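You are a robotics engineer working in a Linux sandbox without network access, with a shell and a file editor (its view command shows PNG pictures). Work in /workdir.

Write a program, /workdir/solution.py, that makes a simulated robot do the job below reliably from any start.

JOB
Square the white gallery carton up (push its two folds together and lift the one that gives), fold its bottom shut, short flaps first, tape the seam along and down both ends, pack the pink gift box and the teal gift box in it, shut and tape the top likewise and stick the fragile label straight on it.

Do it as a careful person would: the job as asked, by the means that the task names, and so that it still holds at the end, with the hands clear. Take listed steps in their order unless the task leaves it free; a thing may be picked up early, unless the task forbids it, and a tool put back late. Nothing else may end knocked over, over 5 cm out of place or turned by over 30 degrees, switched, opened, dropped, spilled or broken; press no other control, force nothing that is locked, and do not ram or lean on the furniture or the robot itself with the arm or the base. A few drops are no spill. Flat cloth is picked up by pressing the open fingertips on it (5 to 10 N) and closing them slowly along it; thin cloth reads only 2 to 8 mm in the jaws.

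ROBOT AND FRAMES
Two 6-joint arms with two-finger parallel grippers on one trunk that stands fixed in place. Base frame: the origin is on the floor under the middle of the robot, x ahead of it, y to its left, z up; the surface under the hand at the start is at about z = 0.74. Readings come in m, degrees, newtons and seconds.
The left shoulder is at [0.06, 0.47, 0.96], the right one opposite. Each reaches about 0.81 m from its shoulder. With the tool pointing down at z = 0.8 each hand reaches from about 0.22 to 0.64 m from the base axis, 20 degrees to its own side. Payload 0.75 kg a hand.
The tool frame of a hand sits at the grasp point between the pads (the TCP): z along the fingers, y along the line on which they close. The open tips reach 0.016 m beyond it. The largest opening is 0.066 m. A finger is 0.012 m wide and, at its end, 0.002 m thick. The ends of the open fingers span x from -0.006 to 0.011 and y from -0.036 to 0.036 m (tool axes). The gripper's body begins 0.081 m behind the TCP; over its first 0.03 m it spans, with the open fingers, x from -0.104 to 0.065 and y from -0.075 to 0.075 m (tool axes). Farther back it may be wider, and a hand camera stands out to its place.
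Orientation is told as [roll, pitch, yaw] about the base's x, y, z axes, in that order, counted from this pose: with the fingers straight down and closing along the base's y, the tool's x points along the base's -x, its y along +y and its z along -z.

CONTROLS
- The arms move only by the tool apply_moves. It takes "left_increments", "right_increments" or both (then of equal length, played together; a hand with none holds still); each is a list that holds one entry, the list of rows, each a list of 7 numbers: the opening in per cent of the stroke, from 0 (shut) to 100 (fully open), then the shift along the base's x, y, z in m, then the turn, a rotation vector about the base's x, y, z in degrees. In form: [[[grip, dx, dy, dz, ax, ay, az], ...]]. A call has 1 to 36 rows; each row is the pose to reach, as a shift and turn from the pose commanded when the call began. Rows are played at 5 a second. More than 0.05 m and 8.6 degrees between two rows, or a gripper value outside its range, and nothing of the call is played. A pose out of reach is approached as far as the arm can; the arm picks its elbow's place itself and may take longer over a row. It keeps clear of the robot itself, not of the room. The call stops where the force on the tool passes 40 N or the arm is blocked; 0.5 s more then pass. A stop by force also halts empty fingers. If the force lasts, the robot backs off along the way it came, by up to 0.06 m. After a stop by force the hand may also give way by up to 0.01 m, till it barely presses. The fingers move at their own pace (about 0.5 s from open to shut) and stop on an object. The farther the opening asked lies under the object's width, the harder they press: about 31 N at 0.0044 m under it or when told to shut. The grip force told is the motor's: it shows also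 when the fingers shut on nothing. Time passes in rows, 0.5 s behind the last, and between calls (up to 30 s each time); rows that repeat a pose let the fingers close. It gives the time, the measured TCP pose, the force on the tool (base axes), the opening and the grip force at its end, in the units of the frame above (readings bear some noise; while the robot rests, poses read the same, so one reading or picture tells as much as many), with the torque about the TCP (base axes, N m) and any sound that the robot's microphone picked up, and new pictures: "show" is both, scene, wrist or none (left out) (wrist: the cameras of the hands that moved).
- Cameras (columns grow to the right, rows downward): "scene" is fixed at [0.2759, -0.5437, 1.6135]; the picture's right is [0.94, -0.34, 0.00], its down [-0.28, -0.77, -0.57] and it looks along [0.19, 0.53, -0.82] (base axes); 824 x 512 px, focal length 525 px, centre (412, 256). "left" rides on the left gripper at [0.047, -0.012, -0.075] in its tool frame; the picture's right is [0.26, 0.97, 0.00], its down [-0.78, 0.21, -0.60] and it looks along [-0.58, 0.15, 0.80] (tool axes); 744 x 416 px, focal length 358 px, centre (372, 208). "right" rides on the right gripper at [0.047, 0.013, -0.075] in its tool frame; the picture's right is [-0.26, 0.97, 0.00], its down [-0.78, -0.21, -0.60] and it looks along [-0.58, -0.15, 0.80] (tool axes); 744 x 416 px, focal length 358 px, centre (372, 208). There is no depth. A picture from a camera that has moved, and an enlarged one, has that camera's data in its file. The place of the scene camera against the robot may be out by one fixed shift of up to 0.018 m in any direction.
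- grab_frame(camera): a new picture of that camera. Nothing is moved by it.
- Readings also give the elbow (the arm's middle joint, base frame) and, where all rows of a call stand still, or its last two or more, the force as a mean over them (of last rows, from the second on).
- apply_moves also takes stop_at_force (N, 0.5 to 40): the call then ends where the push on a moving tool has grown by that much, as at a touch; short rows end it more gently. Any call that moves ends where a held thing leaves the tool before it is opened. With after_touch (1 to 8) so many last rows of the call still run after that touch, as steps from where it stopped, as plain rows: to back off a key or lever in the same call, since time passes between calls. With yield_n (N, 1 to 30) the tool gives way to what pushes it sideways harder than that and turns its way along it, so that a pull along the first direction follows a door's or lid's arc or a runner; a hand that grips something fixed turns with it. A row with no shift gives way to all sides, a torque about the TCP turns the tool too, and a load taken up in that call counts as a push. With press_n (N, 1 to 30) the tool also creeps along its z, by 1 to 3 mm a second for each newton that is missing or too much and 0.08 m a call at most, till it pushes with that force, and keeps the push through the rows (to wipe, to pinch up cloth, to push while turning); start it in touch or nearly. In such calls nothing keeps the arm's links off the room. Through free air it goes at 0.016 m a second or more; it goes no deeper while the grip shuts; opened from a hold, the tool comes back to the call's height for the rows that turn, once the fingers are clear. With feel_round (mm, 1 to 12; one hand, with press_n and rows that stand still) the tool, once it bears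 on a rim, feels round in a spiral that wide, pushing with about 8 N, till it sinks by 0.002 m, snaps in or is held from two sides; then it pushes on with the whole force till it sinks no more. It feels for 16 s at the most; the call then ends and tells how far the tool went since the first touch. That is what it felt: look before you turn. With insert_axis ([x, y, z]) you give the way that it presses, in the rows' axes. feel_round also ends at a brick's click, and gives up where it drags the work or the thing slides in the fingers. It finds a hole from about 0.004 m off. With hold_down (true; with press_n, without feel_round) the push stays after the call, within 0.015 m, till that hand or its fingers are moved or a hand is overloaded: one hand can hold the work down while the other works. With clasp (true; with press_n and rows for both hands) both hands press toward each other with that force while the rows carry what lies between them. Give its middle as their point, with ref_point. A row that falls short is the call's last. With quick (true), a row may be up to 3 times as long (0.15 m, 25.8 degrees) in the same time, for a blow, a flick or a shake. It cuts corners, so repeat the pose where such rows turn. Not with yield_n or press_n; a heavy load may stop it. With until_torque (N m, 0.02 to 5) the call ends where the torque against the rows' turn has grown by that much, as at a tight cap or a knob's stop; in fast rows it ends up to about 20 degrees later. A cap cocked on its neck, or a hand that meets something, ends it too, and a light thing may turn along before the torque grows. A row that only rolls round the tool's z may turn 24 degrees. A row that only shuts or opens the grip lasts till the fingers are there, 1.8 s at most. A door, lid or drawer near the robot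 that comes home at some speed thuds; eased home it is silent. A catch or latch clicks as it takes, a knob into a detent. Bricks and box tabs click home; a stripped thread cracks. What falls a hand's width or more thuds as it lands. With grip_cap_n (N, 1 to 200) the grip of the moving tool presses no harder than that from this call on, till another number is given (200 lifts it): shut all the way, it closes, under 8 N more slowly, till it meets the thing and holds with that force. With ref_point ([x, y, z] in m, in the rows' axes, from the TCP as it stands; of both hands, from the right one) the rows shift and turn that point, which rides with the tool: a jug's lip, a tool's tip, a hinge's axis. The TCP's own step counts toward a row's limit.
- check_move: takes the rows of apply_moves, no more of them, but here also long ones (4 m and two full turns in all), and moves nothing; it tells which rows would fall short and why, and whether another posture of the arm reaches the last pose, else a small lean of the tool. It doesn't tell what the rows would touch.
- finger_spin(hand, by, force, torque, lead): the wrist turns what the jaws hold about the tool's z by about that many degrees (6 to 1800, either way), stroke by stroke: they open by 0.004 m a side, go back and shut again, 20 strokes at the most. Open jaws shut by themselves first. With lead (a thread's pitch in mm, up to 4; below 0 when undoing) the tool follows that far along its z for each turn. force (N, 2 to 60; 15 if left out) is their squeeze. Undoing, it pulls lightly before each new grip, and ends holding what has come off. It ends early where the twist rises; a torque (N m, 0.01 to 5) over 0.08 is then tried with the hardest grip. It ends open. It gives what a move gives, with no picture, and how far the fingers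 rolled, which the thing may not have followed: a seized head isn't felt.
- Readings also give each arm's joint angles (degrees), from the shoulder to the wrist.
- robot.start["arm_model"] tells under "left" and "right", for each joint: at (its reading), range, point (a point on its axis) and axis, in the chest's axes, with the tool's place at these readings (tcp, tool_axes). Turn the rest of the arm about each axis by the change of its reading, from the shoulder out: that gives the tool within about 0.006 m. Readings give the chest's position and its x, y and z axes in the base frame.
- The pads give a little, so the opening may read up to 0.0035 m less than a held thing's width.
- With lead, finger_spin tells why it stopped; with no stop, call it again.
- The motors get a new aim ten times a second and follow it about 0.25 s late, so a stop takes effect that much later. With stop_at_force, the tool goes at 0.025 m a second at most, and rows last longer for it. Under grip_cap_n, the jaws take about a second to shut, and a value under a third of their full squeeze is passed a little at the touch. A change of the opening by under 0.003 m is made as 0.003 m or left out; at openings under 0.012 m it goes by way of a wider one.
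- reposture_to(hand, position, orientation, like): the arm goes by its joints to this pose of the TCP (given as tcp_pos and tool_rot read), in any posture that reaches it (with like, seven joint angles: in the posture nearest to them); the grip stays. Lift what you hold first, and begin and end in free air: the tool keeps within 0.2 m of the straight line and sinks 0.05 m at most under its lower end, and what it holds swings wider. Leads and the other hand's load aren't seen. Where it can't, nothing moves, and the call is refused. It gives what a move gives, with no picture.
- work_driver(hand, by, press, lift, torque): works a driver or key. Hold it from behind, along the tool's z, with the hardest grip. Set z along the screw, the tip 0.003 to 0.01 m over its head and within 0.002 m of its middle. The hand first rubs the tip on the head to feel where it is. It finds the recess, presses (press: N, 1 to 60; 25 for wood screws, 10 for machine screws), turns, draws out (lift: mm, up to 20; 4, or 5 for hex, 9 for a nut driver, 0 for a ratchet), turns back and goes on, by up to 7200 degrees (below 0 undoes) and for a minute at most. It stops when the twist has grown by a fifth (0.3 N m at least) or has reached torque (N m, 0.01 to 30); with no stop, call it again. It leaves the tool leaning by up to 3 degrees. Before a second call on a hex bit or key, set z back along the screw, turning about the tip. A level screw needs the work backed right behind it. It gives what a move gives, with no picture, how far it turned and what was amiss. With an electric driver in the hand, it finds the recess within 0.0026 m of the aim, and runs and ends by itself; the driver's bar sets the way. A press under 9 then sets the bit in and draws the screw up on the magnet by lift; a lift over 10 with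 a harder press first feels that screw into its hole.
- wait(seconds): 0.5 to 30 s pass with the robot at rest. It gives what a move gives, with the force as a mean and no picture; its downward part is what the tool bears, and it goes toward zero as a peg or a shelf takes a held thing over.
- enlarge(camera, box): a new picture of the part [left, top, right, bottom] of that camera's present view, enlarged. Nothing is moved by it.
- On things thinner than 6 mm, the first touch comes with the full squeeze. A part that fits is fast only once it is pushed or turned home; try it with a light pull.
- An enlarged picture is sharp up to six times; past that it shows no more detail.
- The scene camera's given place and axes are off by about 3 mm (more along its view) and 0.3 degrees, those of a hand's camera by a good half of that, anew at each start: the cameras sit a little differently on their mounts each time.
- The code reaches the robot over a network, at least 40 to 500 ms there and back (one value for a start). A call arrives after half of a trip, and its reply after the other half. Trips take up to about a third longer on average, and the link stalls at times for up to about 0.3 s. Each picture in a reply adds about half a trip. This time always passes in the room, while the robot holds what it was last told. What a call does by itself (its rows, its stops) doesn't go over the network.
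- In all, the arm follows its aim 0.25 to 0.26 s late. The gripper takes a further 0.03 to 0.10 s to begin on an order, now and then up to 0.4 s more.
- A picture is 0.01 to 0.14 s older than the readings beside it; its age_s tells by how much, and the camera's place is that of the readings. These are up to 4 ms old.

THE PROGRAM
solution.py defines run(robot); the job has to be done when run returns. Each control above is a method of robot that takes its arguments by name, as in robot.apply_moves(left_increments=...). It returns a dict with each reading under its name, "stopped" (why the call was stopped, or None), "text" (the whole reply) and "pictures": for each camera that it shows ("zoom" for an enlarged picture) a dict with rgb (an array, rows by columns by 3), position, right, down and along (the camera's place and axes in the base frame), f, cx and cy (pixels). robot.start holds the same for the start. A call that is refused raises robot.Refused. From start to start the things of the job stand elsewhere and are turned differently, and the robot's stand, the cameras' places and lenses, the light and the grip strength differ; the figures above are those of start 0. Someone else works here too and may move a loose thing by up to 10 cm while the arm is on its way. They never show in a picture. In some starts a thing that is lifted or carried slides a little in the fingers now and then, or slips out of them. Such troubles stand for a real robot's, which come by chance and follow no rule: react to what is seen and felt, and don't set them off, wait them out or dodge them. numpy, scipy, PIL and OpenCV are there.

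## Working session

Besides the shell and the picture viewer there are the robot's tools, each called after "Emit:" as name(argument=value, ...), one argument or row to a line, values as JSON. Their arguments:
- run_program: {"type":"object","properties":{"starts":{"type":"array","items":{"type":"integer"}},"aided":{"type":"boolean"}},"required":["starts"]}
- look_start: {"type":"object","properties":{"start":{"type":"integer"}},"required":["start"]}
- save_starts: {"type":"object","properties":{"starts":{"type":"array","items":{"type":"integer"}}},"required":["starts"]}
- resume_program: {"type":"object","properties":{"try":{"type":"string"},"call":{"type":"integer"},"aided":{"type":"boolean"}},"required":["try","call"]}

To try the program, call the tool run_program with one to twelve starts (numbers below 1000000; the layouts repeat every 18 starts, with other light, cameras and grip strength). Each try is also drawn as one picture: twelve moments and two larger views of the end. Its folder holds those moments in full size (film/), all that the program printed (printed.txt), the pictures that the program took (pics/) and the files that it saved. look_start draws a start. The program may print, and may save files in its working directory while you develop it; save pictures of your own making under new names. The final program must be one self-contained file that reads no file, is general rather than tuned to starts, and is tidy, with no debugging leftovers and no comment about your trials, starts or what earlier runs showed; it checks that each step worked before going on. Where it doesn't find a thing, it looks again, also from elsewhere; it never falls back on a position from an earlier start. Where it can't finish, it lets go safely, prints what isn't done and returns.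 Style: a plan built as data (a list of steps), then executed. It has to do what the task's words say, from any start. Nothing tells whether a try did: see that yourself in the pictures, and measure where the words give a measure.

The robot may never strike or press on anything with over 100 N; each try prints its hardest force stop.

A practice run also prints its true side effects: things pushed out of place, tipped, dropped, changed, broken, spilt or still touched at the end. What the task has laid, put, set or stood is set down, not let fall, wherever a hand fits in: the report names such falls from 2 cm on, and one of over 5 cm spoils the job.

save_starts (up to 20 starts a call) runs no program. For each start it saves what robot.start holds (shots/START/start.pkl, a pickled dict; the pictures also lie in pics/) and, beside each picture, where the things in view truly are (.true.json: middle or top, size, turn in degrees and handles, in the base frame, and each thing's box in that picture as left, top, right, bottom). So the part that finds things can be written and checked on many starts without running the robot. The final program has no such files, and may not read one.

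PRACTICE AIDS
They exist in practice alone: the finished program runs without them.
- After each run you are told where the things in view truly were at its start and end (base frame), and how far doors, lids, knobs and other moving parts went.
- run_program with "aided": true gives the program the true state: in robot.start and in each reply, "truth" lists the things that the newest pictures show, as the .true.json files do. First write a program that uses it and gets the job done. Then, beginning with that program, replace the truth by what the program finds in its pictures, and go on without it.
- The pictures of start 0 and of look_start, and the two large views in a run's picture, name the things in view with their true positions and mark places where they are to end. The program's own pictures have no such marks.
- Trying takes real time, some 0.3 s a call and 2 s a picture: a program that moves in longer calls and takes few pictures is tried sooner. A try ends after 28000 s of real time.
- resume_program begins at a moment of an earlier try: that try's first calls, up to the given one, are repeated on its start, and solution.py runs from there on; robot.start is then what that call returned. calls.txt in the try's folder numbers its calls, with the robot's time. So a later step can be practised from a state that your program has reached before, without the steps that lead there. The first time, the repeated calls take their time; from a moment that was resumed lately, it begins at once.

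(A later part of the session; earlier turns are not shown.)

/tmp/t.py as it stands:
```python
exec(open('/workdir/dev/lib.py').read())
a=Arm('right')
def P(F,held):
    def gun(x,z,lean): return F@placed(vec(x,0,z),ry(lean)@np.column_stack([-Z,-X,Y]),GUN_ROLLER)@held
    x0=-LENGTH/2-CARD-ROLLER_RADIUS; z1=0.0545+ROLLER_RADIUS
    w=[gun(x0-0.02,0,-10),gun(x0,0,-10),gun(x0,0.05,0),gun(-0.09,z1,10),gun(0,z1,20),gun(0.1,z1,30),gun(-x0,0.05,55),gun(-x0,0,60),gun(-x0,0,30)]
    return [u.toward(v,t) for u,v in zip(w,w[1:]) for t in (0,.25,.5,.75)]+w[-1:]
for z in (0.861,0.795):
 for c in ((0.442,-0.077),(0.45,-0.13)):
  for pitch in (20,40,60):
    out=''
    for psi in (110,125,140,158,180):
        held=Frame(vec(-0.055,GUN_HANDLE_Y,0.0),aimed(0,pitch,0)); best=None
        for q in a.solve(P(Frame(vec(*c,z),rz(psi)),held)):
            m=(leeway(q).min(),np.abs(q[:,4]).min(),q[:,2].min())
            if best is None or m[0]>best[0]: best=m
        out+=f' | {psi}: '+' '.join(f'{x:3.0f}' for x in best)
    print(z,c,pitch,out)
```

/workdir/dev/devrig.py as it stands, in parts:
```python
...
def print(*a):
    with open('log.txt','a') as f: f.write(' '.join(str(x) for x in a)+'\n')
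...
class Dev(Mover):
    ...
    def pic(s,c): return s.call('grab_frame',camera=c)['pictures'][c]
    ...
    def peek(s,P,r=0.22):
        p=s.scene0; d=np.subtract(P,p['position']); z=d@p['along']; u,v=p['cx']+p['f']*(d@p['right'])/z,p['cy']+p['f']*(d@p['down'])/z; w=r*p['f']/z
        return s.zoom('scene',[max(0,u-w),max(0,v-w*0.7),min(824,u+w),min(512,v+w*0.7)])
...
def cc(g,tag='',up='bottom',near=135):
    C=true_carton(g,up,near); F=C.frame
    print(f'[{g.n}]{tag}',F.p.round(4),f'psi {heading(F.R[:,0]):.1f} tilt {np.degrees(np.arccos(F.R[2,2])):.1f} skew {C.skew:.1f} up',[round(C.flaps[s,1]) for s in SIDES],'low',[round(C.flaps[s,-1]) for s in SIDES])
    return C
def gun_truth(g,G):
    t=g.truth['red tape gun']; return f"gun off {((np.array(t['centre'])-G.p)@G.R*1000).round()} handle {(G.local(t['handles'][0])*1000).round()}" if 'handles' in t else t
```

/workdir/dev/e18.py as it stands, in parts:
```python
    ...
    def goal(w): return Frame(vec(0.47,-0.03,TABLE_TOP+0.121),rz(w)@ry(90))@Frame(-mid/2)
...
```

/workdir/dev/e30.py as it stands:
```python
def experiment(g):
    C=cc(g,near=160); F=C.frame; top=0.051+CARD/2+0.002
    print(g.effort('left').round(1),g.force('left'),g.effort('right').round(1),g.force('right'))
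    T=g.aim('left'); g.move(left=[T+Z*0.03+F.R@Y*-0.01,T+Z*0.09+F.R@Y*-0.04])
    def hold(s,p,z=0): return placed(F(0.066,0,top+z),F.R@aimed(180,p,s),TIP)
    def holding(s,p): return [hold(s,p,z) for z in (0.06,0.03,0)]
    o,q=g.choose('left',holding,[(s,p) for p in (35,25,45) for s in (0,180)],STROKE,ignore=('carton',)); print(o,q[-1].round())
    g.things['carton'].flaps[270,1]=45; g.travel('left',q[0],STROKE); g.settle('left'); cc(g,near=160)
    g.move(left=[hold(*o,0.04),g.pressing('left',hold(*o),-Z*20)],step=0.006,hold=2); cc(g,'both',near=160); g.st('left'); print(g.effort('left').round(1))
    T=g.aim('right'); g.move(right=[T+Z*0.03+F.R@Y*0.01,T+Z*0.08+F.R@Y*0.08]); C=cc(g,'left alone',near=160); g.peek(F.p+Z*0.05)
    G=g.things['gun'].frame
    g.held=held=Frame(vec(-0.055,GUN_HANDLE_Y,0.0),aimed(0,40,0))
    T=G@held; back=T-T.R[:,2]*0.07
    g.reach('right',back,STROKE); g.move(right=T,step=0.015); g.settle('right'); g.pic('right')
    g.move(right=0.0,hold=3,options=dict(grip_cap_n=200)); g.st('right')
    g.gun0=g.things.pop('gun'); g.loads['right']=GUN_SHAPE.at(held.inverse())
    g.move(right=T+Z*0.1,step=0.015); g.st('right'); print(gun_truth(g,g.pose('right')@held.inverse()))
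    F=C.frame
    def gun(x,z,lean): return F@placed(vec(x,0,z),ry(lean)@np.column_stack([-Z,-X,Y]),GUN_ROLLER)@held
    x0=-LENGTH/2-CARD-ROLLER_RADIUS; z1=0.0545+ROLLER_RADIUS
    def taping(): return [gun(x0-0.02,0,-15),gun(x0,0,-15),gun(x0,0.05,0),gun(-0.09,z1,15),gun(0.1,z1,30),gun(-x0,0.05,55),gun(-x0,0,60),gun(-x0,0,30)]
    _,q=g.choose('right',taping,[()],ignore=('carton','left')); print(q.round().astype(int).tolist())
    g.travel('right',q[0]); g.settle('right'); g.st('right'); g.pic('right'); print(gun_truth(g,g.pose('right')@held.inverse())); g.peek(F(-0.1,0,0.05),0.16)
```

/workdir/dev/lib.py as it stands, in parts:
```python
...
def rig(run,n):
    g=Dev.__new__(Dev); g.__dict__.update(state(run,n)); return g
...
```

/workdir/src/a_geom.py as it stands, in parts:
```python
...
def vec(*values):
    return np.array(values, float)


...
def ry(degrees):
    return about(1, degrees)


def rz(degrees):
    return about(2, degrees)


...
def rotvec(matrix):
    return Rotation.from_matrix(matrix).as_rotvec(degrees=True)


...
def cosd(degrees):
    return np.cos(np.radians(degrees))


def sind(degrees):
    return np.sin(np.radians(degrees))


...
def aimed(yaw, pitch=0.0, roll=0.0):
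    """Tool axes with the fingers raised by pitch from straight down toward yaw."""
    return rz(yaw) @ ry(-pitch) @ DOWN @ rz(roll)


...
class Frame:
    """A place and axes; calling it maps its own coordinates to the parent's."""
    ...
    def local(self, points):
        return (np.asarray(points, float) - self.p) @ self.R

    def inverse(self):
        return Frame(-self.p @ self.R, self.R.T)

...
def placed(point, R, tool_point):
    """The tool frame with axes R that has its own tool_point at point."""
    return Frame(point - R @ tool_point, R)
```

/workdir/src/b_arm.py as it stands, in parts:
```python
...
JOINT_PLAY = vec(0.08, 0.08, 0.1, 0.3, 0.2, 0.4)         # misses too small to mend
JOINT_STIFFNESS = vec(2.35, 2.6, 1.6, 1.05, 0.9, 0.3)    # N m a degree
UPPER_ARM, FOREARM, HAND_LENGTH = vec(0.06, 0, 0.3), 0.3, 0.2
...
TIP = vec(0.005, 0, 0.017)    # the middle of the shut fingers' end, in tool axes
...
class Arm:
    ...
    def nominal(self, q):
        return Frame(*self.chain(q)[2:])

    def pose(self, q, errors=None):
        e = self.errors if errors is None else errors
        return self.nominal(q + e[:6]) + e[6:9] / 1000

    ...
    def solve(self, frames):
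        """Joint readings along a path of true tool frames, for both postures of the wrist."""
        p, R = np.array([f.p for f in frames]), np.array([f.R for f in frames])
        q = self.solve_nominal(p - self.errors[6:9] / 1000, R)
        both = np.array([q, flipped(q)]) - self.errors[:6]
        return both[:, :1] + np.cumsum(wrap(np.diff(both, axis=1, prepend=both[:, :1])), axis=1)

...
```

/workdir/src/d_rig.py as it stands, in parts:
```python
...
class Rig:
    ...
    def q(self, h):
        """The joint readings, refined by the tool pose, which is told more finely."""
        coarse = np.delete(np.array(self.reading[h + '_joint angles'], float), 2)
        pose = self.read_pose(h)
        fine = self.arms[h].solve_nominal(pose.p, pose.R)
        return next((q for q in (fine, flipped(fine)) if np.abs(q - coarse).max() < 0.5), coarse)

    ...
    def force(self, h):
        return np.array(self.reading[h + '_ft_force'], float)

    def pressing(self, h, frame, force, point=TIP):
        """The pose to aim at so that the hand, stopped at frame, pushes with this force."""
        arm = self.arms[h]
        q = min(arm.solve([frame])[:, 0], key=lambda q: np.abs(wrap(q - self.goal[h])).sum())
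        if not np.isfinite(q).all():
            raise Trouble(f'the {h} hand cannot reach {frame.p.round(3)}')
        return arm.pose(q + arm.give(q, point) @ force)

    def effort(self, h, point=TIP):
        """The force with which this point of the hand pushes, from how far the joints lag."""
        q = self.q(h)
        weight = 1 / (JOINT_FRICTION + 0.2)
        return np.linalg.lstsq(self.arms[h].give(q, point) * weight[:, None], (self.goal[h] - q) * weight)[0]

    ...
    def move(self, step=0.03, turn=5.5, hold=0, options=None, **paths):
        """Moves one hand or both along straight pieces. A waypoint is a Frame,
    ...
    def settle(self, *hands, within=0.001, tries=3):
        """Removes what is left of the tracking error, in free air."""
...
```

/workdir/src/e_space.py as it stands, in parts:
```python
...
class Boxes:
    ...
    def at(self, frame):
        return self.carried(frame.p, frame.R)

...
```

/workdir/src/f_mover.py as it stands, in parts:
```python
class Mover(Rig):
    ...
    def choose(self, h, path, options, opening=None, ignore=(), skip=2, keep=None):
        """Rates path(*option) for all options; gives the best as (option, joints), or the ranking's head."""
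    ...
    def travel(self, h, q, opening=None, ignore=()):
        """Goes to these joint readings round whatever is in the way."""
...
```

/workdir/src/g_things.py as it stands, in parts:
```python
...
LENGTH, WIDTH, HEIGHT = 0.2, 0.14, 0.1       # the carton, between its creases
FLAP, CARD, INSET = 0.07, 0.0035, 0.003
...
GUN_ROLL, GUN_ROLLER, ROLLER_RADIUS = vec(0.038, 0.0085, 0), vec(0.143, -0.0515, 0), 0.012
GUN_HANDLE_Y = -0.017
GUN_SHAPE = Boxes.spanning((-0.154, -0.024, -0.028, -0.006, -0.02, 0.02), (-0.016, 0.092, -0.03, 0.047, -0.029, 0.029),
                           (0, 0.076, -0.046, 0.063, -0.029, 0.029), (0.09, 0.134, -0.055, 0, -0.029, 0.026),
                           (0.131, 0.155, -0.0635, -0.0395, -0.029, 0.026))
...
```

```bash
cd /workdir; sed -i 's/aimed(0,pitch,0)/aimed(0,pitch,180)/; s/(20,40,60)/(30,40,55)/' /tmp/t.py; cat >> /tmp/t.py <<'EOF'
held=Frame(vec(-0.055,GUN_HANDLE_Y,0.0),aimed(0,40,180))
print(a.solve(P(Frame(vec(0.442,-0.077,0.861),rz(150)),held))[:,::4].round().astype(int).tolist())
EOF
python3 /tmp/t.py
```

```text
0.861 (0.442, -0.077) 30  | 110: nan nan nan | 125:   9  20  35 | 140:  33  23  79 | 158:  27  17  48 | 180: nan nan nan
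0.861 (0.442, -0.077) 40  | 110: nan nan nan | 125: nan nan nan | 140:  28  39  67 | 158:  18  30  27 | 180: nan nan nan
0.861 (0.442, -0.077) 55  | 110: nan nan nan | 125: nan nan nan | 140:  17  64  40 | 158: nan nan nan | 180: nan nan nan
0.861 (0.45, -0.13) 30  | 110: nan nan nan | 125:  24  22  64 | 140:  42  21  83 | 158:  28  15  50 | 180: nan nan nan
0.861 (0.45, -0.13) 40  | 110: nan nan nan | 125:  17  37  47 | 140:  38  36  74 | 158:  22  26  33 | 180: nan nan nan
0.861 (0.45, -0.13) 55  | 110: nan nan nan | 125: nan nan nan | 140:  30  60  54 | 158: nan nan nan | 180: nan nan nan
0.795 (0.442, -0.077) 30  | 110: nan nan nan | 125:   5  10  40 | 140:  27  11  84 | 158:  25   5  58 | 180: nan nan nan
0.795 (0.442, -0.077) 40  | 110: nan nan nan | 125: nan nan nan | 140:  23  27  73 | 158:  21  21  45 | 180: nan nan nan
0.795 (0.442, -0.077) 55  | 110: nan nan nan | 125: nan nan nan | 140:  13  51  50 | 158: nan nan nan | 180: nan nan nan
0.795 (0.45, -0.13) 30  | 110: nan nan nan | 125:  19  10  68 | 140:  34   8  90 | 158:  26   5  60 | 180: nan nan nan
0.795 (0.45, -0.13) 40  | 110: nan nan nan | 125:  13  25  53 | 140:  32  24  82 | 158:  23  18  49 | 180: nan nan nan
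0.795 (0.45, -0.13) 55  | 110: nan nan nan | 125: nan nan nan | 140:  25  48  66 | 158: nan nan nan | 180: nan nan nan
[[[16, 35, 53, 43, 62, -50], [18, 32, 60, 44, 59, -50], [23, 23, 62, 34, 56, -46], [32, 14, 73, 21, 46, -41], [52, 4, 87, -10, 36, -12], [75, 6, 88, -45, 45, 21], [91, 20, 89, -75, 61, 38], [93, 27, 92, -82, 63, 48], [77, 9, 97, -56, 39, 37]], [[16, 35, 53, -137, -62, 130], [18, 32, 60, -136, -59, 130], [23, 23, 62, -146, -56, 134], [32, 14, 73, -159, -46, 139], [52, 4, 87, -190, -36, 168], [75, 6, 88, -225, -45, 201], [91, 20, 89, -255, -61, 218], [93, 27, 92, -262, -63, 228], [77, 9, 97, -236, -39, 217]]]
```

```bash
cd /workdir; sed -i 's/aimed(0,40,0))/aimed(0,35,180))/; s/-Z\*20)/-Z*12)/; s/,0,-15)/,0,-10)/g' dev/e30.py; dev/mk dev/e30.py 049 112
```

```text
dry ok
```

Emit:
resume_program(
  try="049_start6",
  call=112,
  aided=true,
)

```text
start 6: the program ran to its end; ended at 359 s after 21 calls; force stops 0; side effects: pk carton back bottom is still touched; pk carton front bottom is still touched; pk gun is still touched; picture: runs/050_start6/film.png
truly, at the start (base frame, m): white gallery carton middle [0.47, -0.02, 0.742], turned -90.0 degrees; pink gift box middle [0.379, 0.22, 0.757], turned -93.0 degrees; white gallery carton inside top [0.425, -0.02, 0.813], turned -90.0 degrees; teal gift box middle [0.473, 0.229, 0.757], turned -105.0 degrees; fragile label middle [0.585, 0.26, 0.815], turned -93.0 degrees; white gallery carton front bottom flap middle [0.384, -0.02, 0.742], turned to 0.0 degrees (shut 90.0, open 0.0); white gallery carton left bottom flap middle [0.388, 0.01, 0.748], turned to 0.0 degrees (shut 90.0, open 0.0); white gallery carton back bottom flap middle [0.384, -0.16, 0.751], turned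 to 0.0 degrees (shut 90.0, open 0.0); label feeder middle [0.611, 0.259, 0.777], turned -93.0 degrees; white gallery carton right bottom flap middle [0.388, -0.19, 0.744], turned to -0.0 degrees (shut 90.0, open 0.0); white gallery carton left wall middle [0.47, 0.01, 0.748], turned to 2.0 degrees (shut 90.0, open 0.0); white gallery carton back wall middle [0.47, -0.16, 0.751], turned to 178.0 degrees (shut 90.0, open 0.0); white gallery carton right wall middle [0.47, -0.19, 0.744], turned to 2.0 degrees (shut 90.0, open 0.0); white gallery carton left top flap middle [0.552, 0.01, 0.748], turned to 0.0 degrees (shut 90.0, open 0.0); white gallery carton front top flap middle [0.556, -0.02, 0.742], turned to 0.0 degrees (shut 90.0, open 0.0); white gallery carton back top flap middle [0.556, -0.16, 0.751], turned to 0.0 degrees (shut 90.0, open 0.0)
truly, at the end (base frame, m): white gallery carton middle [0.468, -0.013, 0.861], turned 159.0 degrees; pink gift box middle [0.379, 0.22, 0.757], turned -93.0 degrees; white gallery carton inside top [0.442, -0.08, 0.906], turned 159.0 degrees; teal gift box middle [0.473, 0.229, 0.757], turned -105.0 degrees; fragile label middle [0.585, 0.26, 0.815], turned -93.0 degrees; white gallery carton right bottom flap middle [0.379, -0.056, 0.908], turned to 90.7 degrees (shut 90.0, open 0.0); white gallery carton right wall middle [0.346, -0.042, 0.861], turned to 89.3 degrees (shut 90.0, open 0.0); red tape gun middle [0.642, -0.143, 0.986], turned 98.0 degrees; white gallery carton front bottom flap middle [0.455, -0.046, 0.912], turned to 90.4 degrees (shut 90.0, open 0.0); white gallery carton back bottom flap middle [0.427, -0.113, 0.912], turned to 90.4 degrees (shut 90.0, open 0.0); white gallery carton back wall middle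 [0.414, -0.146, 0.861], turned to 90.7 degrees (shut 90.0, open 0.0); white gallery carton left bottom flap middle [0.503, -0.103, 0.908], turned to 90.6 degrees (shut 90.0, open 0.0); white gallery carton right top flap middle [0.346, -0.042, 0.779], turned to -0.0 degrees (shut 90.0, open 0.0); white gallery carton back top flap middle [0.415, -0.143, 0.775], turned to 4.4 degrees (shut 90.0, open 0.0); white gallery carton left wall middle [0.536, -0.117, 0.861], turned to 89.3 degrees (shut 90.0, open 0.0); white gallery carton left top flap middle [0.536, -0.117, 0.779], turned to 0.0 degrees (shut 90.0, open 0.0)
truly, parts that move: white gallery carton front bottom flap turns from 90 (shut) to 0 (open) degrees: 0 at the start, -1.4 to 90.4 on the way, 90.4 at the end; white gallery carton left bottom flap turns from 90 (shut) to 0 (open) degrees: 0 at the start, 0 to 90.6 on the way, 90.6 at the end; white gallery carton back bottom flap turns from 90 (shut) to 0 (open) degrees: 0 at the start, -1.5 to 90.4 on the way, 90.4 at the end; white gallery carton right bottom flap turns from 90 (shut) to 0 (open) degrees: -0 at the start, -0 to 90.7 on the way, 90.7 at the end; white gallery carton left wall turns from 90 (shut) to 0 (open) degrees: 2 at the start, 2 to 89.4 on the way, 89.3 at the end; white gallery carton back wall turns from 90 (shut) to 0 (open) degrees: 178 at the start, 90.6 to 178 on the way, 90.7 at the end; white gallery carton right wall turns from 90 (shut) to 0 (open) degrees: 2 at the start, 2 to 89.4 on the way, 89.3 at the end; white gallery carton left top flap turns from 90 (shut) to 0 (open) degrees: 0 at the start, 0 to 0 on the way, 0 at the end
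```

```bash
cd /workdir; dev/see 4 2 0.7
```

```text
[112] [ 0.4418 -0.0774  0.861 ] psi 158.3 tilt 0.0 skew -0.6 up [89, 83, 89, 76] low [0, 3, 0, 0]
[-1.   0.9 -2.2] [-1.2  3.4  6.8] [-1.1 -0.5 -1.1] [-0.3 -3.2  7.7]
(0, 45) [ 67.  34.  76. -42.  46.  72.]
[116] [ 0.4422 -0.0766  0.861 ] psi 158.8 tilt 0.0 skew -0.8 up [89, 85, 89, 37] low [0, 3, 0, 0]
[117]both [ 0.4412 -0.0786  0.861 ] psi 158.8 tilt 0.0 skew -0.8 up [90, 90, 90, 89] low [0, 4, 0, -1]
[117] t=328 l p[ 0.3715 -0.0435  0.9312] e[  7 -10  49] a5.7 F[ 0.1 -0.7 28.8] w0.0648 g0.0
[  0.1  -1.4 -11.7]
[118]left alone [ 0.4412 -0.0795  0.8603] psi 158.8 tilt 0.5 skew -0.8 up [91, 90, 91, 90] low [0, 4, 0, -2]
[125] t=344 r p[ 0.4526 -0.4799  0.769 ] e[ 1 -1  0] a0.3 F[-5.2  0.4  4.5] w0.0218 g19.7
[126] t=346 r p[ 0.446  -0.4792  0.8633] e[-6  0 -6] a1.3 F[  2.3   2.3 -10. ] w0.0218 g19.8
gun off [  0.   1. -16.] handle [-89. -17.  14.]
[[17, 45, 39, 48, 69, -55], [18, 40, 49, 49, 65, -58], [22, 29, 56, 42, 60, -59], [32, 12, 79, 33, 42, -63], [72, -4, 104, -45, 28, 14], [92, 7, 110, -91, 48, 49], [94, 15, 114, -101, 54, 62], [74, 0, 112, -69, 23, 42]]
[131] t=358 r p[ 0.631  -0.1541  1.0442] e[ 0  1 -5] a0.5 F[17.6  5.3 -2.2] w0.0218 g19.9
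gun off [  2.  -0. -14.] handle [-87. -17.  15.]
end call 133
```

View /workdir/pics/m.png

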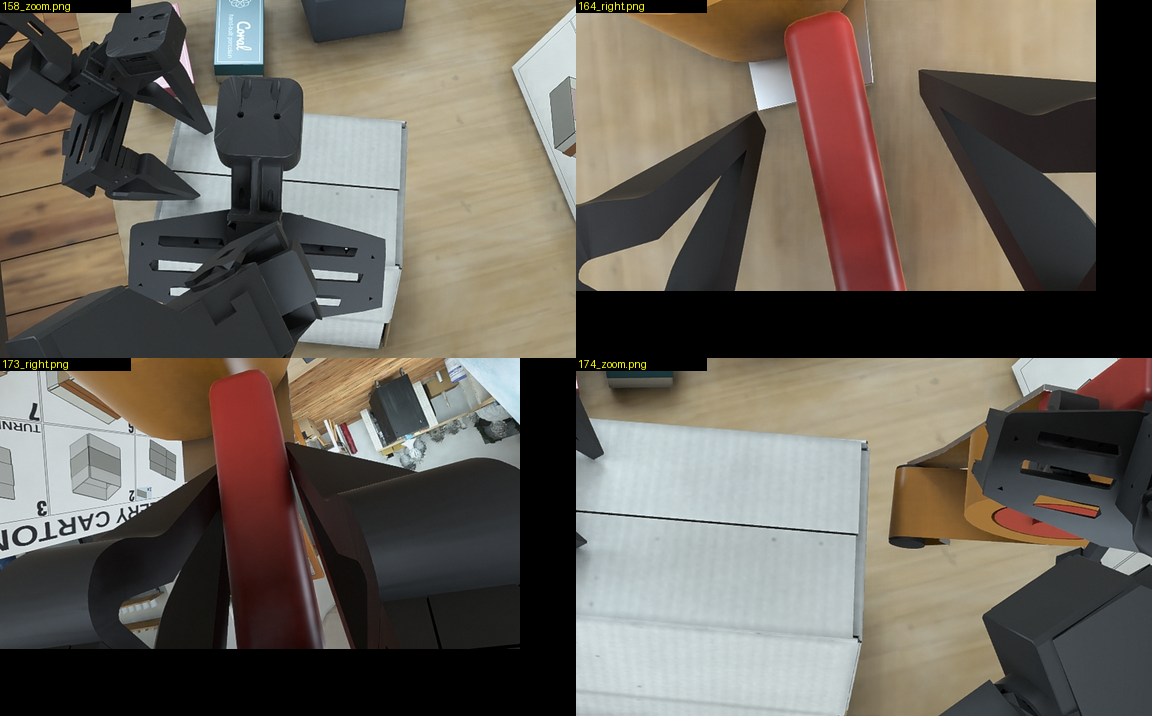

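```bash
cd /workdir; grep -ho ' g[0-9.]*$' runs/03[4-9]_start6/log.txt runs/04*_start6/log.txt | sort | uniq -c | sort -k2.2 -n | tail -4; cat > /tmp/t.py <<'EOF'
exec(open('/workdir/dev/lib.py').read())
for run,n,h in (('050',118,'left'),('050',131,'right'),('050',126,'right'),('047',98,'left'),('047',99,'left')):
    g=rig(run,n); a=g.arms[h]; q=g.q(h); P=a.nominal(q); J=[]
    for j in range(6):
        Q=a.nominal(q+np.eye(6)[j]*0.01); J.append(np.r_[(Q.p-P.p)/np.radians(0.01),rotvec(Q.R@P.R.T)/0.01])
    J=np.array(J); print(run,n,'q',q.round(),'e',(q-g.goal[h]).round(2),'way',g.drives[h].way.round(),'tauF',(J[:,:3]@g.force(h)).round(2),'tauT',(J[:,3:]@g.reading[h+'_wrist_torque']).round(2))
EOF
python3 /tmp/t.py
```

```text
      4  g0.2
      5  g19.8
      7  g0.1
      8  g0.0
050 118 q [ 67.  33.  78. -43.  46.  72.] e [ 0.11 -3.59 -1.31 -2.13 -0.54  0.46] way [-1.  1.  1. -1. -1.  1.] tauF [  0.32 -16.31 -10.56  -2.57  -1.36   0.  ] tauT [ 0.15 -0.17 -0.17  0.13 -0.27  0.06]
050 131 q [ 17.  45.  39.  48.  69. -55.] e [ 0.03  0.54 -0.14  0.02  0.14 -0.03] way [ 1. -1.  1.  1. -1. -1.] tauF [-2.63  2.81 -0.84 -0.55 -3.2   0.  ] tauT [ 0.26  0.36  0.36 -0.16  0.45  0.02]
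050 126 q [ -5.   4. 135.  44.  13. 120.] e [-0.11  0.26  0.55 -1.66  0.44  1.46] way [-1. -1. -1. -1.  1.  1.] tauF [ 0.89  3.62  2.19 -0.07  0.65  0.  ] tauT [-0.11  0.19  0.19 -0.07 -0.04 -0.  ]
047 98 q [35. 45. 49. 39. 59. 29.] e [-6.04 -1.41 -0.02 -1.23 -1.06 -0.27] way [ 1.  1. -1. -1.  1.  1.] tauF [-14.53  -4.76   0.22  -2.77   1.16   0.  ] tauT [ 0.09  0.07  0.07  0.    0.11 -0.02]
047 99 q [34. 48. 46. 36. 59. 31.] e [0. 0. 0. 0. 0. 0.] way [0. 0. 0. 0. 0. 0.] tauF [-2.75 -1.17 -2.05 -0.18 -1.78  0.  ] tauT [ 0.03  0.06  0.06 -0.15  0.06 -0.06]
```

```bash
cd /workdir; sed -i 's/vec(2.35, 2.6, 1.6, 1.05, 0.9, 0.3)/vec(2.35, 3.5, 4.5, 1.05, 1.5, 0.3)/' src/b_arm.py
cat > dev/e31.py <<'EOF'
def experiment(g):
    C=cc(g,near=160); F=C.frame
    held=g.held=Frame(vec(0.002,0,-0.014),ry(19)).inverse()@g.held; g.loads['right']=GUN_SHAPE.at(held.inverse()); rp=held.local(GUN_ROLLER)
    def gun(x,z,lean): return F@placed(vec(x,0,z),ry(lean)@np.column_stack([-Z,-X,Y]),GUN_ROLLER)@held
    def pr(x,z,lean,fx,fz): return g.pressing('right',gun(x,z,lean),F.R@vec(fx,0,fz),rp)
    def show(tag):
        cc(g,tag,near=160); print('   roller',(F.local(g.pose('right')(rp))*1000).round(),'eff',(g.effort('right',rp)@F.R).round(1),gun_truth(g,g.pose('right')@held.inverse()),[k for k in g.truth if 'tape' in k])
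    x0=-LENGTH/2-CARD-ROLLER_RADIUS; z1=0.0545+ROLLER_RADIUS
    g.move(right=gun(x0-0.012,0,5),step=0.01); g.settle('right'); show('ready')
    g.move(right=[gun(x0,0,5),pr(x0,0,5,3,0)],step=0.004,hold=3); show('touch'); g.peek(F(-0.1,0,0.03),0.12)
    g.move(right=pr(x0,0.045,5,3,0),step=0.005); show('up'); g.peek(F(-0.1,0,0.03),0.12)
    r=ROLLER_RADIUS; cx,cz=-LENGTH/2-CARD,0.0545
    g.move(right=[pr(cx-r*cosd(a),cz+r*sind(a),5+a/9,3*cosd(a),-5*sind(a)) for a in range(0,91,15)],step=0.005); show('corner')
    g.move(right=pr(-0.02,z1,20,0,-5),step=0.006); show('top'); g.peek(F(-0.06,0,0.05),0.14); g.pic('left')
EOF
dev/mk dev/e31.py 050 133
```

```text
dry ok
```

Emit:
resume_program(
  try="050_start6",
  call=133,
  aided=true,
)

```text
start 6: the program ran to its end; ended at 378 s after 12 calls; force stops 0; side effects: pk carton back bottom is still touched; pk carton front bottom is still touched; pk gun is still touched; picture: runs/051_start6/film.png
truly, at the start (base frame, m): white gallery carton middle [0.47, -0.02, 0.742], turned -90.0 degrees; pink gift box middle [0.379, 0.22, 0.757], turned -93.0 degrees; white gallery carton inside top [0.425, -0.02, 0.813], turned -90.0 degrees; teal gift box middle [0.473, 0.229, 0.757], turned -105.0 degrees; fragile label middle [0.585, 0.26, 0.815], turned -93.0 degrees; white gallery carton front bottom flap middle [0.384, -0.02, 0.742], turned to 0.0 degrees (shut 90.0, open 0.0); white gallery carton left bottom flap middle [0.388, 0.01, 0.748], turned to 0.0 degrees (shut 90.0, open 0.0); white gallery carton back bottom flap middle [0.384, -0.16, 0.751], turned to 0.0 degrees (shut 90.0, open 0.0); label feeder middle [0.611, 0.259, 0.777], turned -93.0 degrees; white gallery carton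 right bottom flap middle [0.388, -0.19, 0.744], turned to -0.0 degrees (shut 90.0, open 0.0); white gallery carton left wall middle [0.47, 0.01, 0.748], turned to 2.0 degrees (shut 90.0, open 0.0); white gallery carton back wall middle [0.47, -0.16, 0.751], turned to 178.0 degrees (shut 90.0, open 0.0); white gallery carton right wall middle [0.47, -0.19, 0.744], turned to 2.0 degrees (shut 90.0, open 0.0); white gallery carton left top flap middle [0.552, 0.01, 0.748], turned to 0.0 degrees (shut 90.0, open 0.0); white gallery carton front top flap middle [0.556, -0.02, 0.742], turned to 0.0 degrees (shut 90.0, open 0.0); white gallery carton back top flap middle [0.556, -0.16, 0.751], turned to 0.0 degrees (shut 90.0, open 0.0)
truly, at the end (base frame, m): white gallery carton middle [0.468, -0.013, 0.861], turned 159.0 degrees; pink gift box middle [0.379, 0.22, 0.757], turned -93.0 degrees; white gallery carton inside top [0.442, -0.08, 0.906], turned 159.0 degrees; teal gift box middle [0.473, 0.229, 0.757], turned -105.0 degrees; fragile label middle [0.585, 0.26, 0.815], turned -93.0 degrees; white gallery carton right bottom flap middle [0.379, -0.056, 0.908], turned to 90.7 degrees (shut 90.0, open 0.0); white gallery carton right wall middle [0.346, -0.042, 0.861], turned to 89.3 degrees (shut 90.0, open 0.0); red tape gun middle [0.457, -0.089, 1.076], turned -24.0 degrees; white gallery carton front bottom flap middle [0.455, -0.046, 0.912], turned to 90.4 degrees (shut 90.0, open 0.0); white gallery carton back bottom flap middle [0.427, -0.113, 0.912], turned to 90.4 degrees (shut 90.0, open 0.0); white gallery carton back wall middle [0.414, -0.146, 0.861], turned to 90.7 degrees (shut 90.0, open 0.0); white gallery carton left bottom flap middle [0.503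, -0.103, 0.908], turned to 90.7 degrees (shut 90.0, open 0.0); white gallery carton right top flap middle [0.346, -0.042, 0.779], turned to -0.0 degrees (shut 90.0, open 0.0); white gallery carton back top flap middle [0.415, -0.143, 0.775], turned to 4.4 degrees (shut 90.0, open 0.0); white gallery carton left wall middle [0.536, -0.117, 0.861], turned to 89.3 degrees (shut 90.0, open 0.0); white gallery carton left top flap middle [0.536, -0.117, 0.779], turned to 0.0 degrees (shut 90.0, open 0.0)
truly, parts that move: white gallery carton front bottom flap turns from 90 (shut) to 0 (open) degrees: 0 at the start, 0 to 90.4 on the way, 90.4 at the end; white gallery carton left bottom flap turns from 90 (shut) to 0 (open) degrees: 0 at the start, 0 to 90.7 on the way, 90.7 at the end; white gallery carton back bottom flap turns from 90 (shut) to 0 (open) degrees: 0 at the start, 0 to 90.4 on the way, 90.4 at the end; white gallery carton right bottom flap turns from 90 (shut) to 0 (open) degrees: -0 at the start, -0 to 90.7 on the way, 90.7 at the end; white gallery carton left wall turns from 90 (shut) to 0 (open) degrees: 2 at the start, 2 to 89.4 on the way, 89.3 at the end; white gallery carton back wall turns from 90 (shut) to 0 (open) degrees: 178 at the start, 90.6 to 178 on the way, 90.7 at the end; white gallery carton right wall turns from 90 (shut) to 0 (open) degrees: 2 at the start, 2 to 89.3 on the way, 89.3 at the end; white gallery carton left top flap turns from 90 (shut) to 0 (open) degrees: 0 at the start, 0 to 0 on the way, 0 at the end
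```

```bash
cd /workdir; dev/see 4 2 0.6
```

```text
[133] [ 0.4413 -0.0796  0.861 ] psi 158.8 tilt 0.0 skew -0.7 up [91, 90, 91, 90] low [0, 4, 0, -2]
[137]ready [ 0.4413 -0.0796  0.861 ] psi 158.8 tilt 0.0 skew -0.7 up [91, 90, 91, 90] low [0, 4, 0, -2]
   roller [-126.   -1.    1.] eff [-0.2 -0.2 -0.4] gun off [-0.  0.  0.] handle [-94. -17.  -1.] ['red tape gun']
[138]touch [ 0.4413 -0.0796  0.861 ] psi 158.8 tilt 0.0 skew -0.7 up [91, 90, 91, 90] low [0, 4, 0, -2]
   roller [-111.    1.   -4.] eff [2.3 0.3 0.7] gun off [-1.  0.  0.] handle [-93. -18.  -1.] ['red tape gun']
[140]up [ 0.4413 -0.0796  0.861 ] psi 158.8 tilt 0.0 skew -0.7 up [91, 90, 91, 90] low [0, 4, 0, -2]
   roller [-110.   -1.   44.] eff [2.1 1.1 1.1] gun off [-0.  1.  1.] handle [-93. -18.  -1.] ['red tape gun']
[142]corner [ 0.4413 -0.0796  0.861 ] psi 158.8 tilt 0.0 skew -0.7 up [91, 90, 91, 90] low [0, 4, 0, -2]
   roller [-103.    6.   57.] eff [-0.2 -0.6 -1.4] gun off [-1.  1.  0.] handle [-93. -17.  -0.] ['red tape gun']
TEXT 143 ['heard: rip, rip']
[143]top [ 0.4413 -0.0796  0.861 ] psi 158.8 tilt 0.0 skew -0.7 up [91, 90, 91, 90] low [0, 4, 0, -2]
   roller [-15.   4.  62.] eff [-0.   0.5 -1.5] gun off [-1.  1.  0.] handle [-94. -17.  -1.] ['red tape gun']
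end call 145
```

View /workdir/pics/m.png

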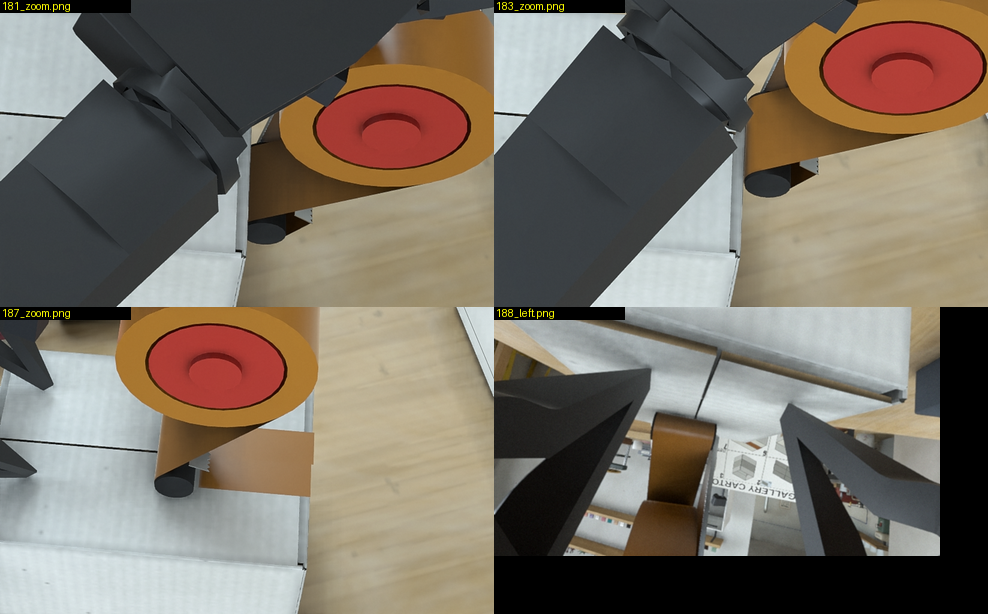

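```bash
cd /workdir
cat > dev/e32.py <<'EOF'
def experiment(g):
    C=cc(g,near=160); F=C.frame; held=g.held; rp=held.local(GUN_ROLLER)
    def gun(x,z,lean): return F@placed(vec(x,0,z),ry(lean)@np.column_stack([-Z,-X,Y]),GUN_ROLLER)@held
    def pr(x,z,lean,fx,fz): return g.pressing('right',gun(x,z,lean),F.R@vec(fx,0,fz),rp)
    def show(tag):
        cc(g,tag,near=160); print('   roller',(F.local(g.pose('right')(rp))*1000).round(),'eff',(g.effort('right',rp)@F.R).round(1),gun_truth(g,g.pose('right')@held.inverse()))
    T=g.pose('left'); g.move(left=[T+Z*0.01,T+Z*0.05],step=0.01); show('free')
    def hold(z,yaw,p,s): return placed(F(-0.02,-0.05,0.053+z),F.R@aimed(yaw,p,s),TIP)
    def holding(*o): return [hold(z,*o) for z in (0.04,0)]
    o,q=g.choose('left',holding,[(yaw,p,s) for yaw in (110,130) for p in (55,45) for s in (0,180,90,-90)],0.0,ignore=('carton',)); print(o)
    g.travel('left',q[0],0.0); g.move(left=g.pressing('left',hold(0,*o),-Z*12),step=0.008); show('held')
    r=0.009; cx,cz=LENGTH/2+CARD-0.001,0.053
    g.move(right=pr(cx-0.005,cz+r,35,0,-5),step=0.008); show('top')
    g.move(right=[pr(cx+r*sind(a),cz+r*cosd(a),35+a/3,-3*sind(a),-5*cosd(a)) for a in range(0,91,15)],step=0.005); show('corner')
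    g.move(right=pr(cx+r,-0.002,65,-3,0),step=0.005); show('down'); g.peek(F(0.1,0,0.03),0.14)
    for lean in (50,38,30,22):
        g.move(right=pr(cx+r,-0.002,lean,-3,0),step=0.01,turn=3,hold=1); show(f'lean {lean}')
        if lean in(38,22): g.peek(F(0.1,0,0.03),0.14)
    g.move(right=gun(cx+r+0.04,-0.01,22),step=0.005); show('off'); g.peek(F(0.1,0,0.03),0.14)
EOF
V=v dev/mk dev/e32.py 051 145 | grep -v 'psi\|roller'
```

```text
dry ok
(110, 55, 180)
end call 160
```

Emit:
resume_program(
  try="051_start6",
  call=145,
  aided=true,
)

```text
start 6: the program ran to its end; ended at 414 s after 15 calls; force stops 0; side effects: pk carton front bottom is still touched; pk gun is still touched; pk gun does not stay where it was left; picture: runs/052_start6/film.png
truly, at the start (base frame, m): white gallery carton middle [0.47, -0.02, 0.742], turned -90.0 degrees; pink gift box middle [0.379, 0.22, 0.757], turned -93.0 degrees; white gallery carton inside top [0.425, -0.02, 0.813], turned -90.0 degrees; teal gift box middle [0.473, 0.229, 0.757], turned -105.0 degrees; fragile label middle [0.585, 0.26, 0.815], turned -93.0 degrees; white gallery carton front bottom flap middle [0.384, -0.02, 0.742], turned to 0.0 degrees (shut 90.0, open 0.0); white gallery carton left bottom flap middle [0.388, 0.01, 0.748], turned to 0.0 degrees (shut 90.0, open 0.0); white gallery carton back bottom flap middle [0.384, -0.16, 0.751], turned to 0.0 degrees (shut 90.0, open 0.0); label feeder middle [0.611, 0.259, 0.777], turned -93.0 degrees; white gallery carton right bottom flap middle [0.388, -0.19, 0.744], turned to -0.0 degrees (shut 90.0, open 0.0); white gallery carton left wall middle [0.47, 0.01, 0.748], turned to 2.0 degrees (shut 90.0, open 0.0);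 white gallery carton back wall middle [0.47, -0.16, 0.751], turned to 178.0 degrees (shut 90.0, open 0.0); white gallery carton right wall middle [0.47, -0.19, 0.744], turned to 2.0 degrees (shut 90.0, open 0.0); white gallery carton left top flap middle [0.552, 0.01, 0.748], turned to 0.0 degrees (shut 90.0, open 0.0); white gallery carton front top flap middle [0.556, -0.02, 0.742], turned to 0.0 degrees (shut 90.0, open 0.0); white gallery carton back top flap middle [0.556, -0.16, 0.751], turned to 0.0 degrees (shut 90.0, open 0.0)
truly, at the end (base frame, m): white gallery carton middle [0.47, -0.009, 0.861], turned 159.0 degrees; pink gift box middle [0.379, 0.22, 0.757], turned -93.0 degrees; white gallery carton inside top [0.444, -0.076, 0.906], turned 159.0 degrees; teal gift box middle [0.473, 0.229, 0.757], turned -105.0 degrees; fragile label middle [0.585, 0.26, 0.815], turned -93.0 degrees; white gallery carton front bottom flap middle [0.457, -0.043, 0.912], turned to 90.4 degrees (shut 90.0, open 0.0); white gallery carton left bottom flap middle [0.505, -0.1, 0.908], turned to 90.6 degrees (shut 90.0, open 0.0); red tape gun middle [0.289, -0.023, 0.997], turned -24.0 degrees; white gallery carton back bottom flap middle [0.429, -0.109, 0.912], turned to 90.3 degrees (shut 90.0, open 0.0); white gallery carton right bottom flap middle [0.381, -0.052, 0.908], turned to 90.5 degrees (shut 90.0, open 0.0); white gallery carton left wall middle [0.538, -0.113, 0.861], turned to 89.3 degrees (shut 90.0, open 0.0); white gallery carton right wall middle [0.348, -0.039, 0.861], turned to 89.3 degrees (shut 90.0, open 0.0); white gallery carton back wall middle [0.416, -0.143, 0.861], turned to 90.7 degrees (shut 90.0, open 0.0); white gallery carton left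 top flap middle [0.538, -0.113, 0.779], turned to 0.0 degrees (shut 90.0, open 0.0); white gallery carton right top flap middle [0.348, -0.039, 0.779], turned to -0.0 degrees (shut 90.0, open 0.0); white gallery carton back top flap middle [0.416, -0.142, 0.775], turned to 1.4 degrees (shut 90.0, open 0.0)
truly, parts that move: white gallery carton front bottom flap turns from 90 (shut) to 0 (open) degrees: 0 at the start, 0 to 90.4 on the way, 90.4 at the end; white gallery carton left bottom flap turns from 90 (shut) to 0 (open) degrees: 0 at the start, 0 to 90.7 on the way, 90.6 at the end; white gallery carton back bottom flap turns from 90 (shut) to 0 (open) degrees: 0 at the start, 0 to 90.4 on the way, 90.3 at the end; white gallery carton right bottom flap turns from 90 (shut) to 0 (open) degrees: -0 at the start, -0 to 90.7 on the way, 90.5 at the end; white gallery carton left wall turns from 90 (shut) to 0 (open) degrees: 2 at the start, 2 to 89.3 on the way, 89.3 at the end; white gallery carton back wall turns from 90 (shut) to 0 (open) degrees: 178 at the start, 90.7 to 178 on the way, 90.7 at the end; white gallery carton right wall turns from 90 (shut) to 0 (open) degrees: 2 at the start, 2 to 89.3 on the way, 89.3 at the end; white gallery carton left top flap turns from 90 (shut) to 0 (open) degrees: 0 at the start, 0 to 0 on the way, 0 at the end
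```

```bash
cd /workdir; dev/see 4 2 0.6
```

```text
[145] [ 0.4413 -0.0796  0.861 ] psi 158.8 tilt 0.0 skew -0.7 up [91, 90, 91, 90] low [0, 4, 0, -2]
[146]free [ 0.4423 -0.0776  0.8626] psi 158.8 tilt 1.3 skew -0.7 up [91, 90, 91, 90] low [0, 3, 0, -2]
   roller [-14.   4.  62.] eff [-0.1  0.9 -1.3] gun off [-0.  1.  1.] handle [-93. -17.  -1.]
(110, 55, 180)
[148]held [ 0.4423 -0.0776  0.8626] psi 158.8 tilt 1.3 skew -0.7 up [90, 90, 91, 90] low [0, 3, 0, -2]
   roller [-14.   4.  62.] eff [ 0.1  1.6 -0.4] gun off [-0.  1.  0.] handle [-93. -18.   0.]
TEXT 149 ['heard: rip, rip, rip']
[149]top [ 0.4423 -0.0766  0.8632] psi 158.8 tilt 1.8 skew -0.7 up [90, 90, 91, 90] low [0, 2, 0, -2]
   roller [98.  2. 58.] eff [ 1.7  1.3 -1.8] gun off [-1.  3.  0.] handle [-94. -19.   0.]
[150]corner [ 0.4423 -0.0766  0.8632] psi 158.8 tilt 1.8 skew -0.7 up [90, 90, 91, 90] low [0, 2, 0, -2]
   roller [112.   6.  41.] eff [-1.4 -1.3  3.9] gun off [-0. -0. -0.] handle [-93. -15.  -0.]
[151]down [ 0.4423 -0.0766  0.8632] psi 158.8 tilt 1.8 skew -0.7 up [90, 90, 91, 90] low [0, 2, 0, -2]
   roller [111.   5.  -9.] eff [-2.  -1.7  2.8] gun off [ 0. -0. -0.] handle [-94. -14.  -1.]
[153]lean 50 [ 0.4423 -0.0766  0.8632] psi 158.8 tilt 1.8 skew -0.7 up [90, 90, 91, 90] low [0, 2, 0, -2]
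   roller [111.   2.  -1.] eff [-2.1 -1.6  1.5] gun off [-0. -1.  1.] handle [-94. -14.   0.]
TEXT 154 ['heard: snap']
[154]lean 38 [ 0.4423 -0.0766  0.8632] psi 158.8 tilt 1.8 skew -0.7 up [90, 90, 91, 90] low [0, 2, 0, -2]
   roller [113.   0.  -0.] eff [-1.9  0.3  3. ] gun off [ 0. -1.  1.] handle [-94. -14.  -0.]
[156]lean 30 [ 0.4423 -0.0766  0.8632] psi 158.8 tilt 1.8 skew -0.7 up [90, 90, 91, 90] low [0, 2, 0, -2]
   roller [114.  -1.   3.] eff [-3.  -0.7  1. ] gun off [ 0. -2.  1.] handle [-94. -14.  -0.]
[157]lean 22 [ 0.4433 -0.0755  0.8642] psi 158.8 tilt 2.5 skew -0.7 up [90, 90, 91, 90] low [0, 1, 0, -2]
   roller [115.  -3.   7.] eff [-4.5 -2.3 -4.6] gun off [ 1. -3.  2.] handle [-93. -14.  -1.]
[159]off [ 0.4433 -0.0755  0.8642] psi 158.8 tilt 2.5 skew -0.7 up [90, 90, 91, 90] low [0, 1, 0, -2]
   roller [156.   2. -14.] eff [0.1 1.  4.5] gun off [ 0. -3.  0.] handle [-93. -13.  -1.]
end call 160
```

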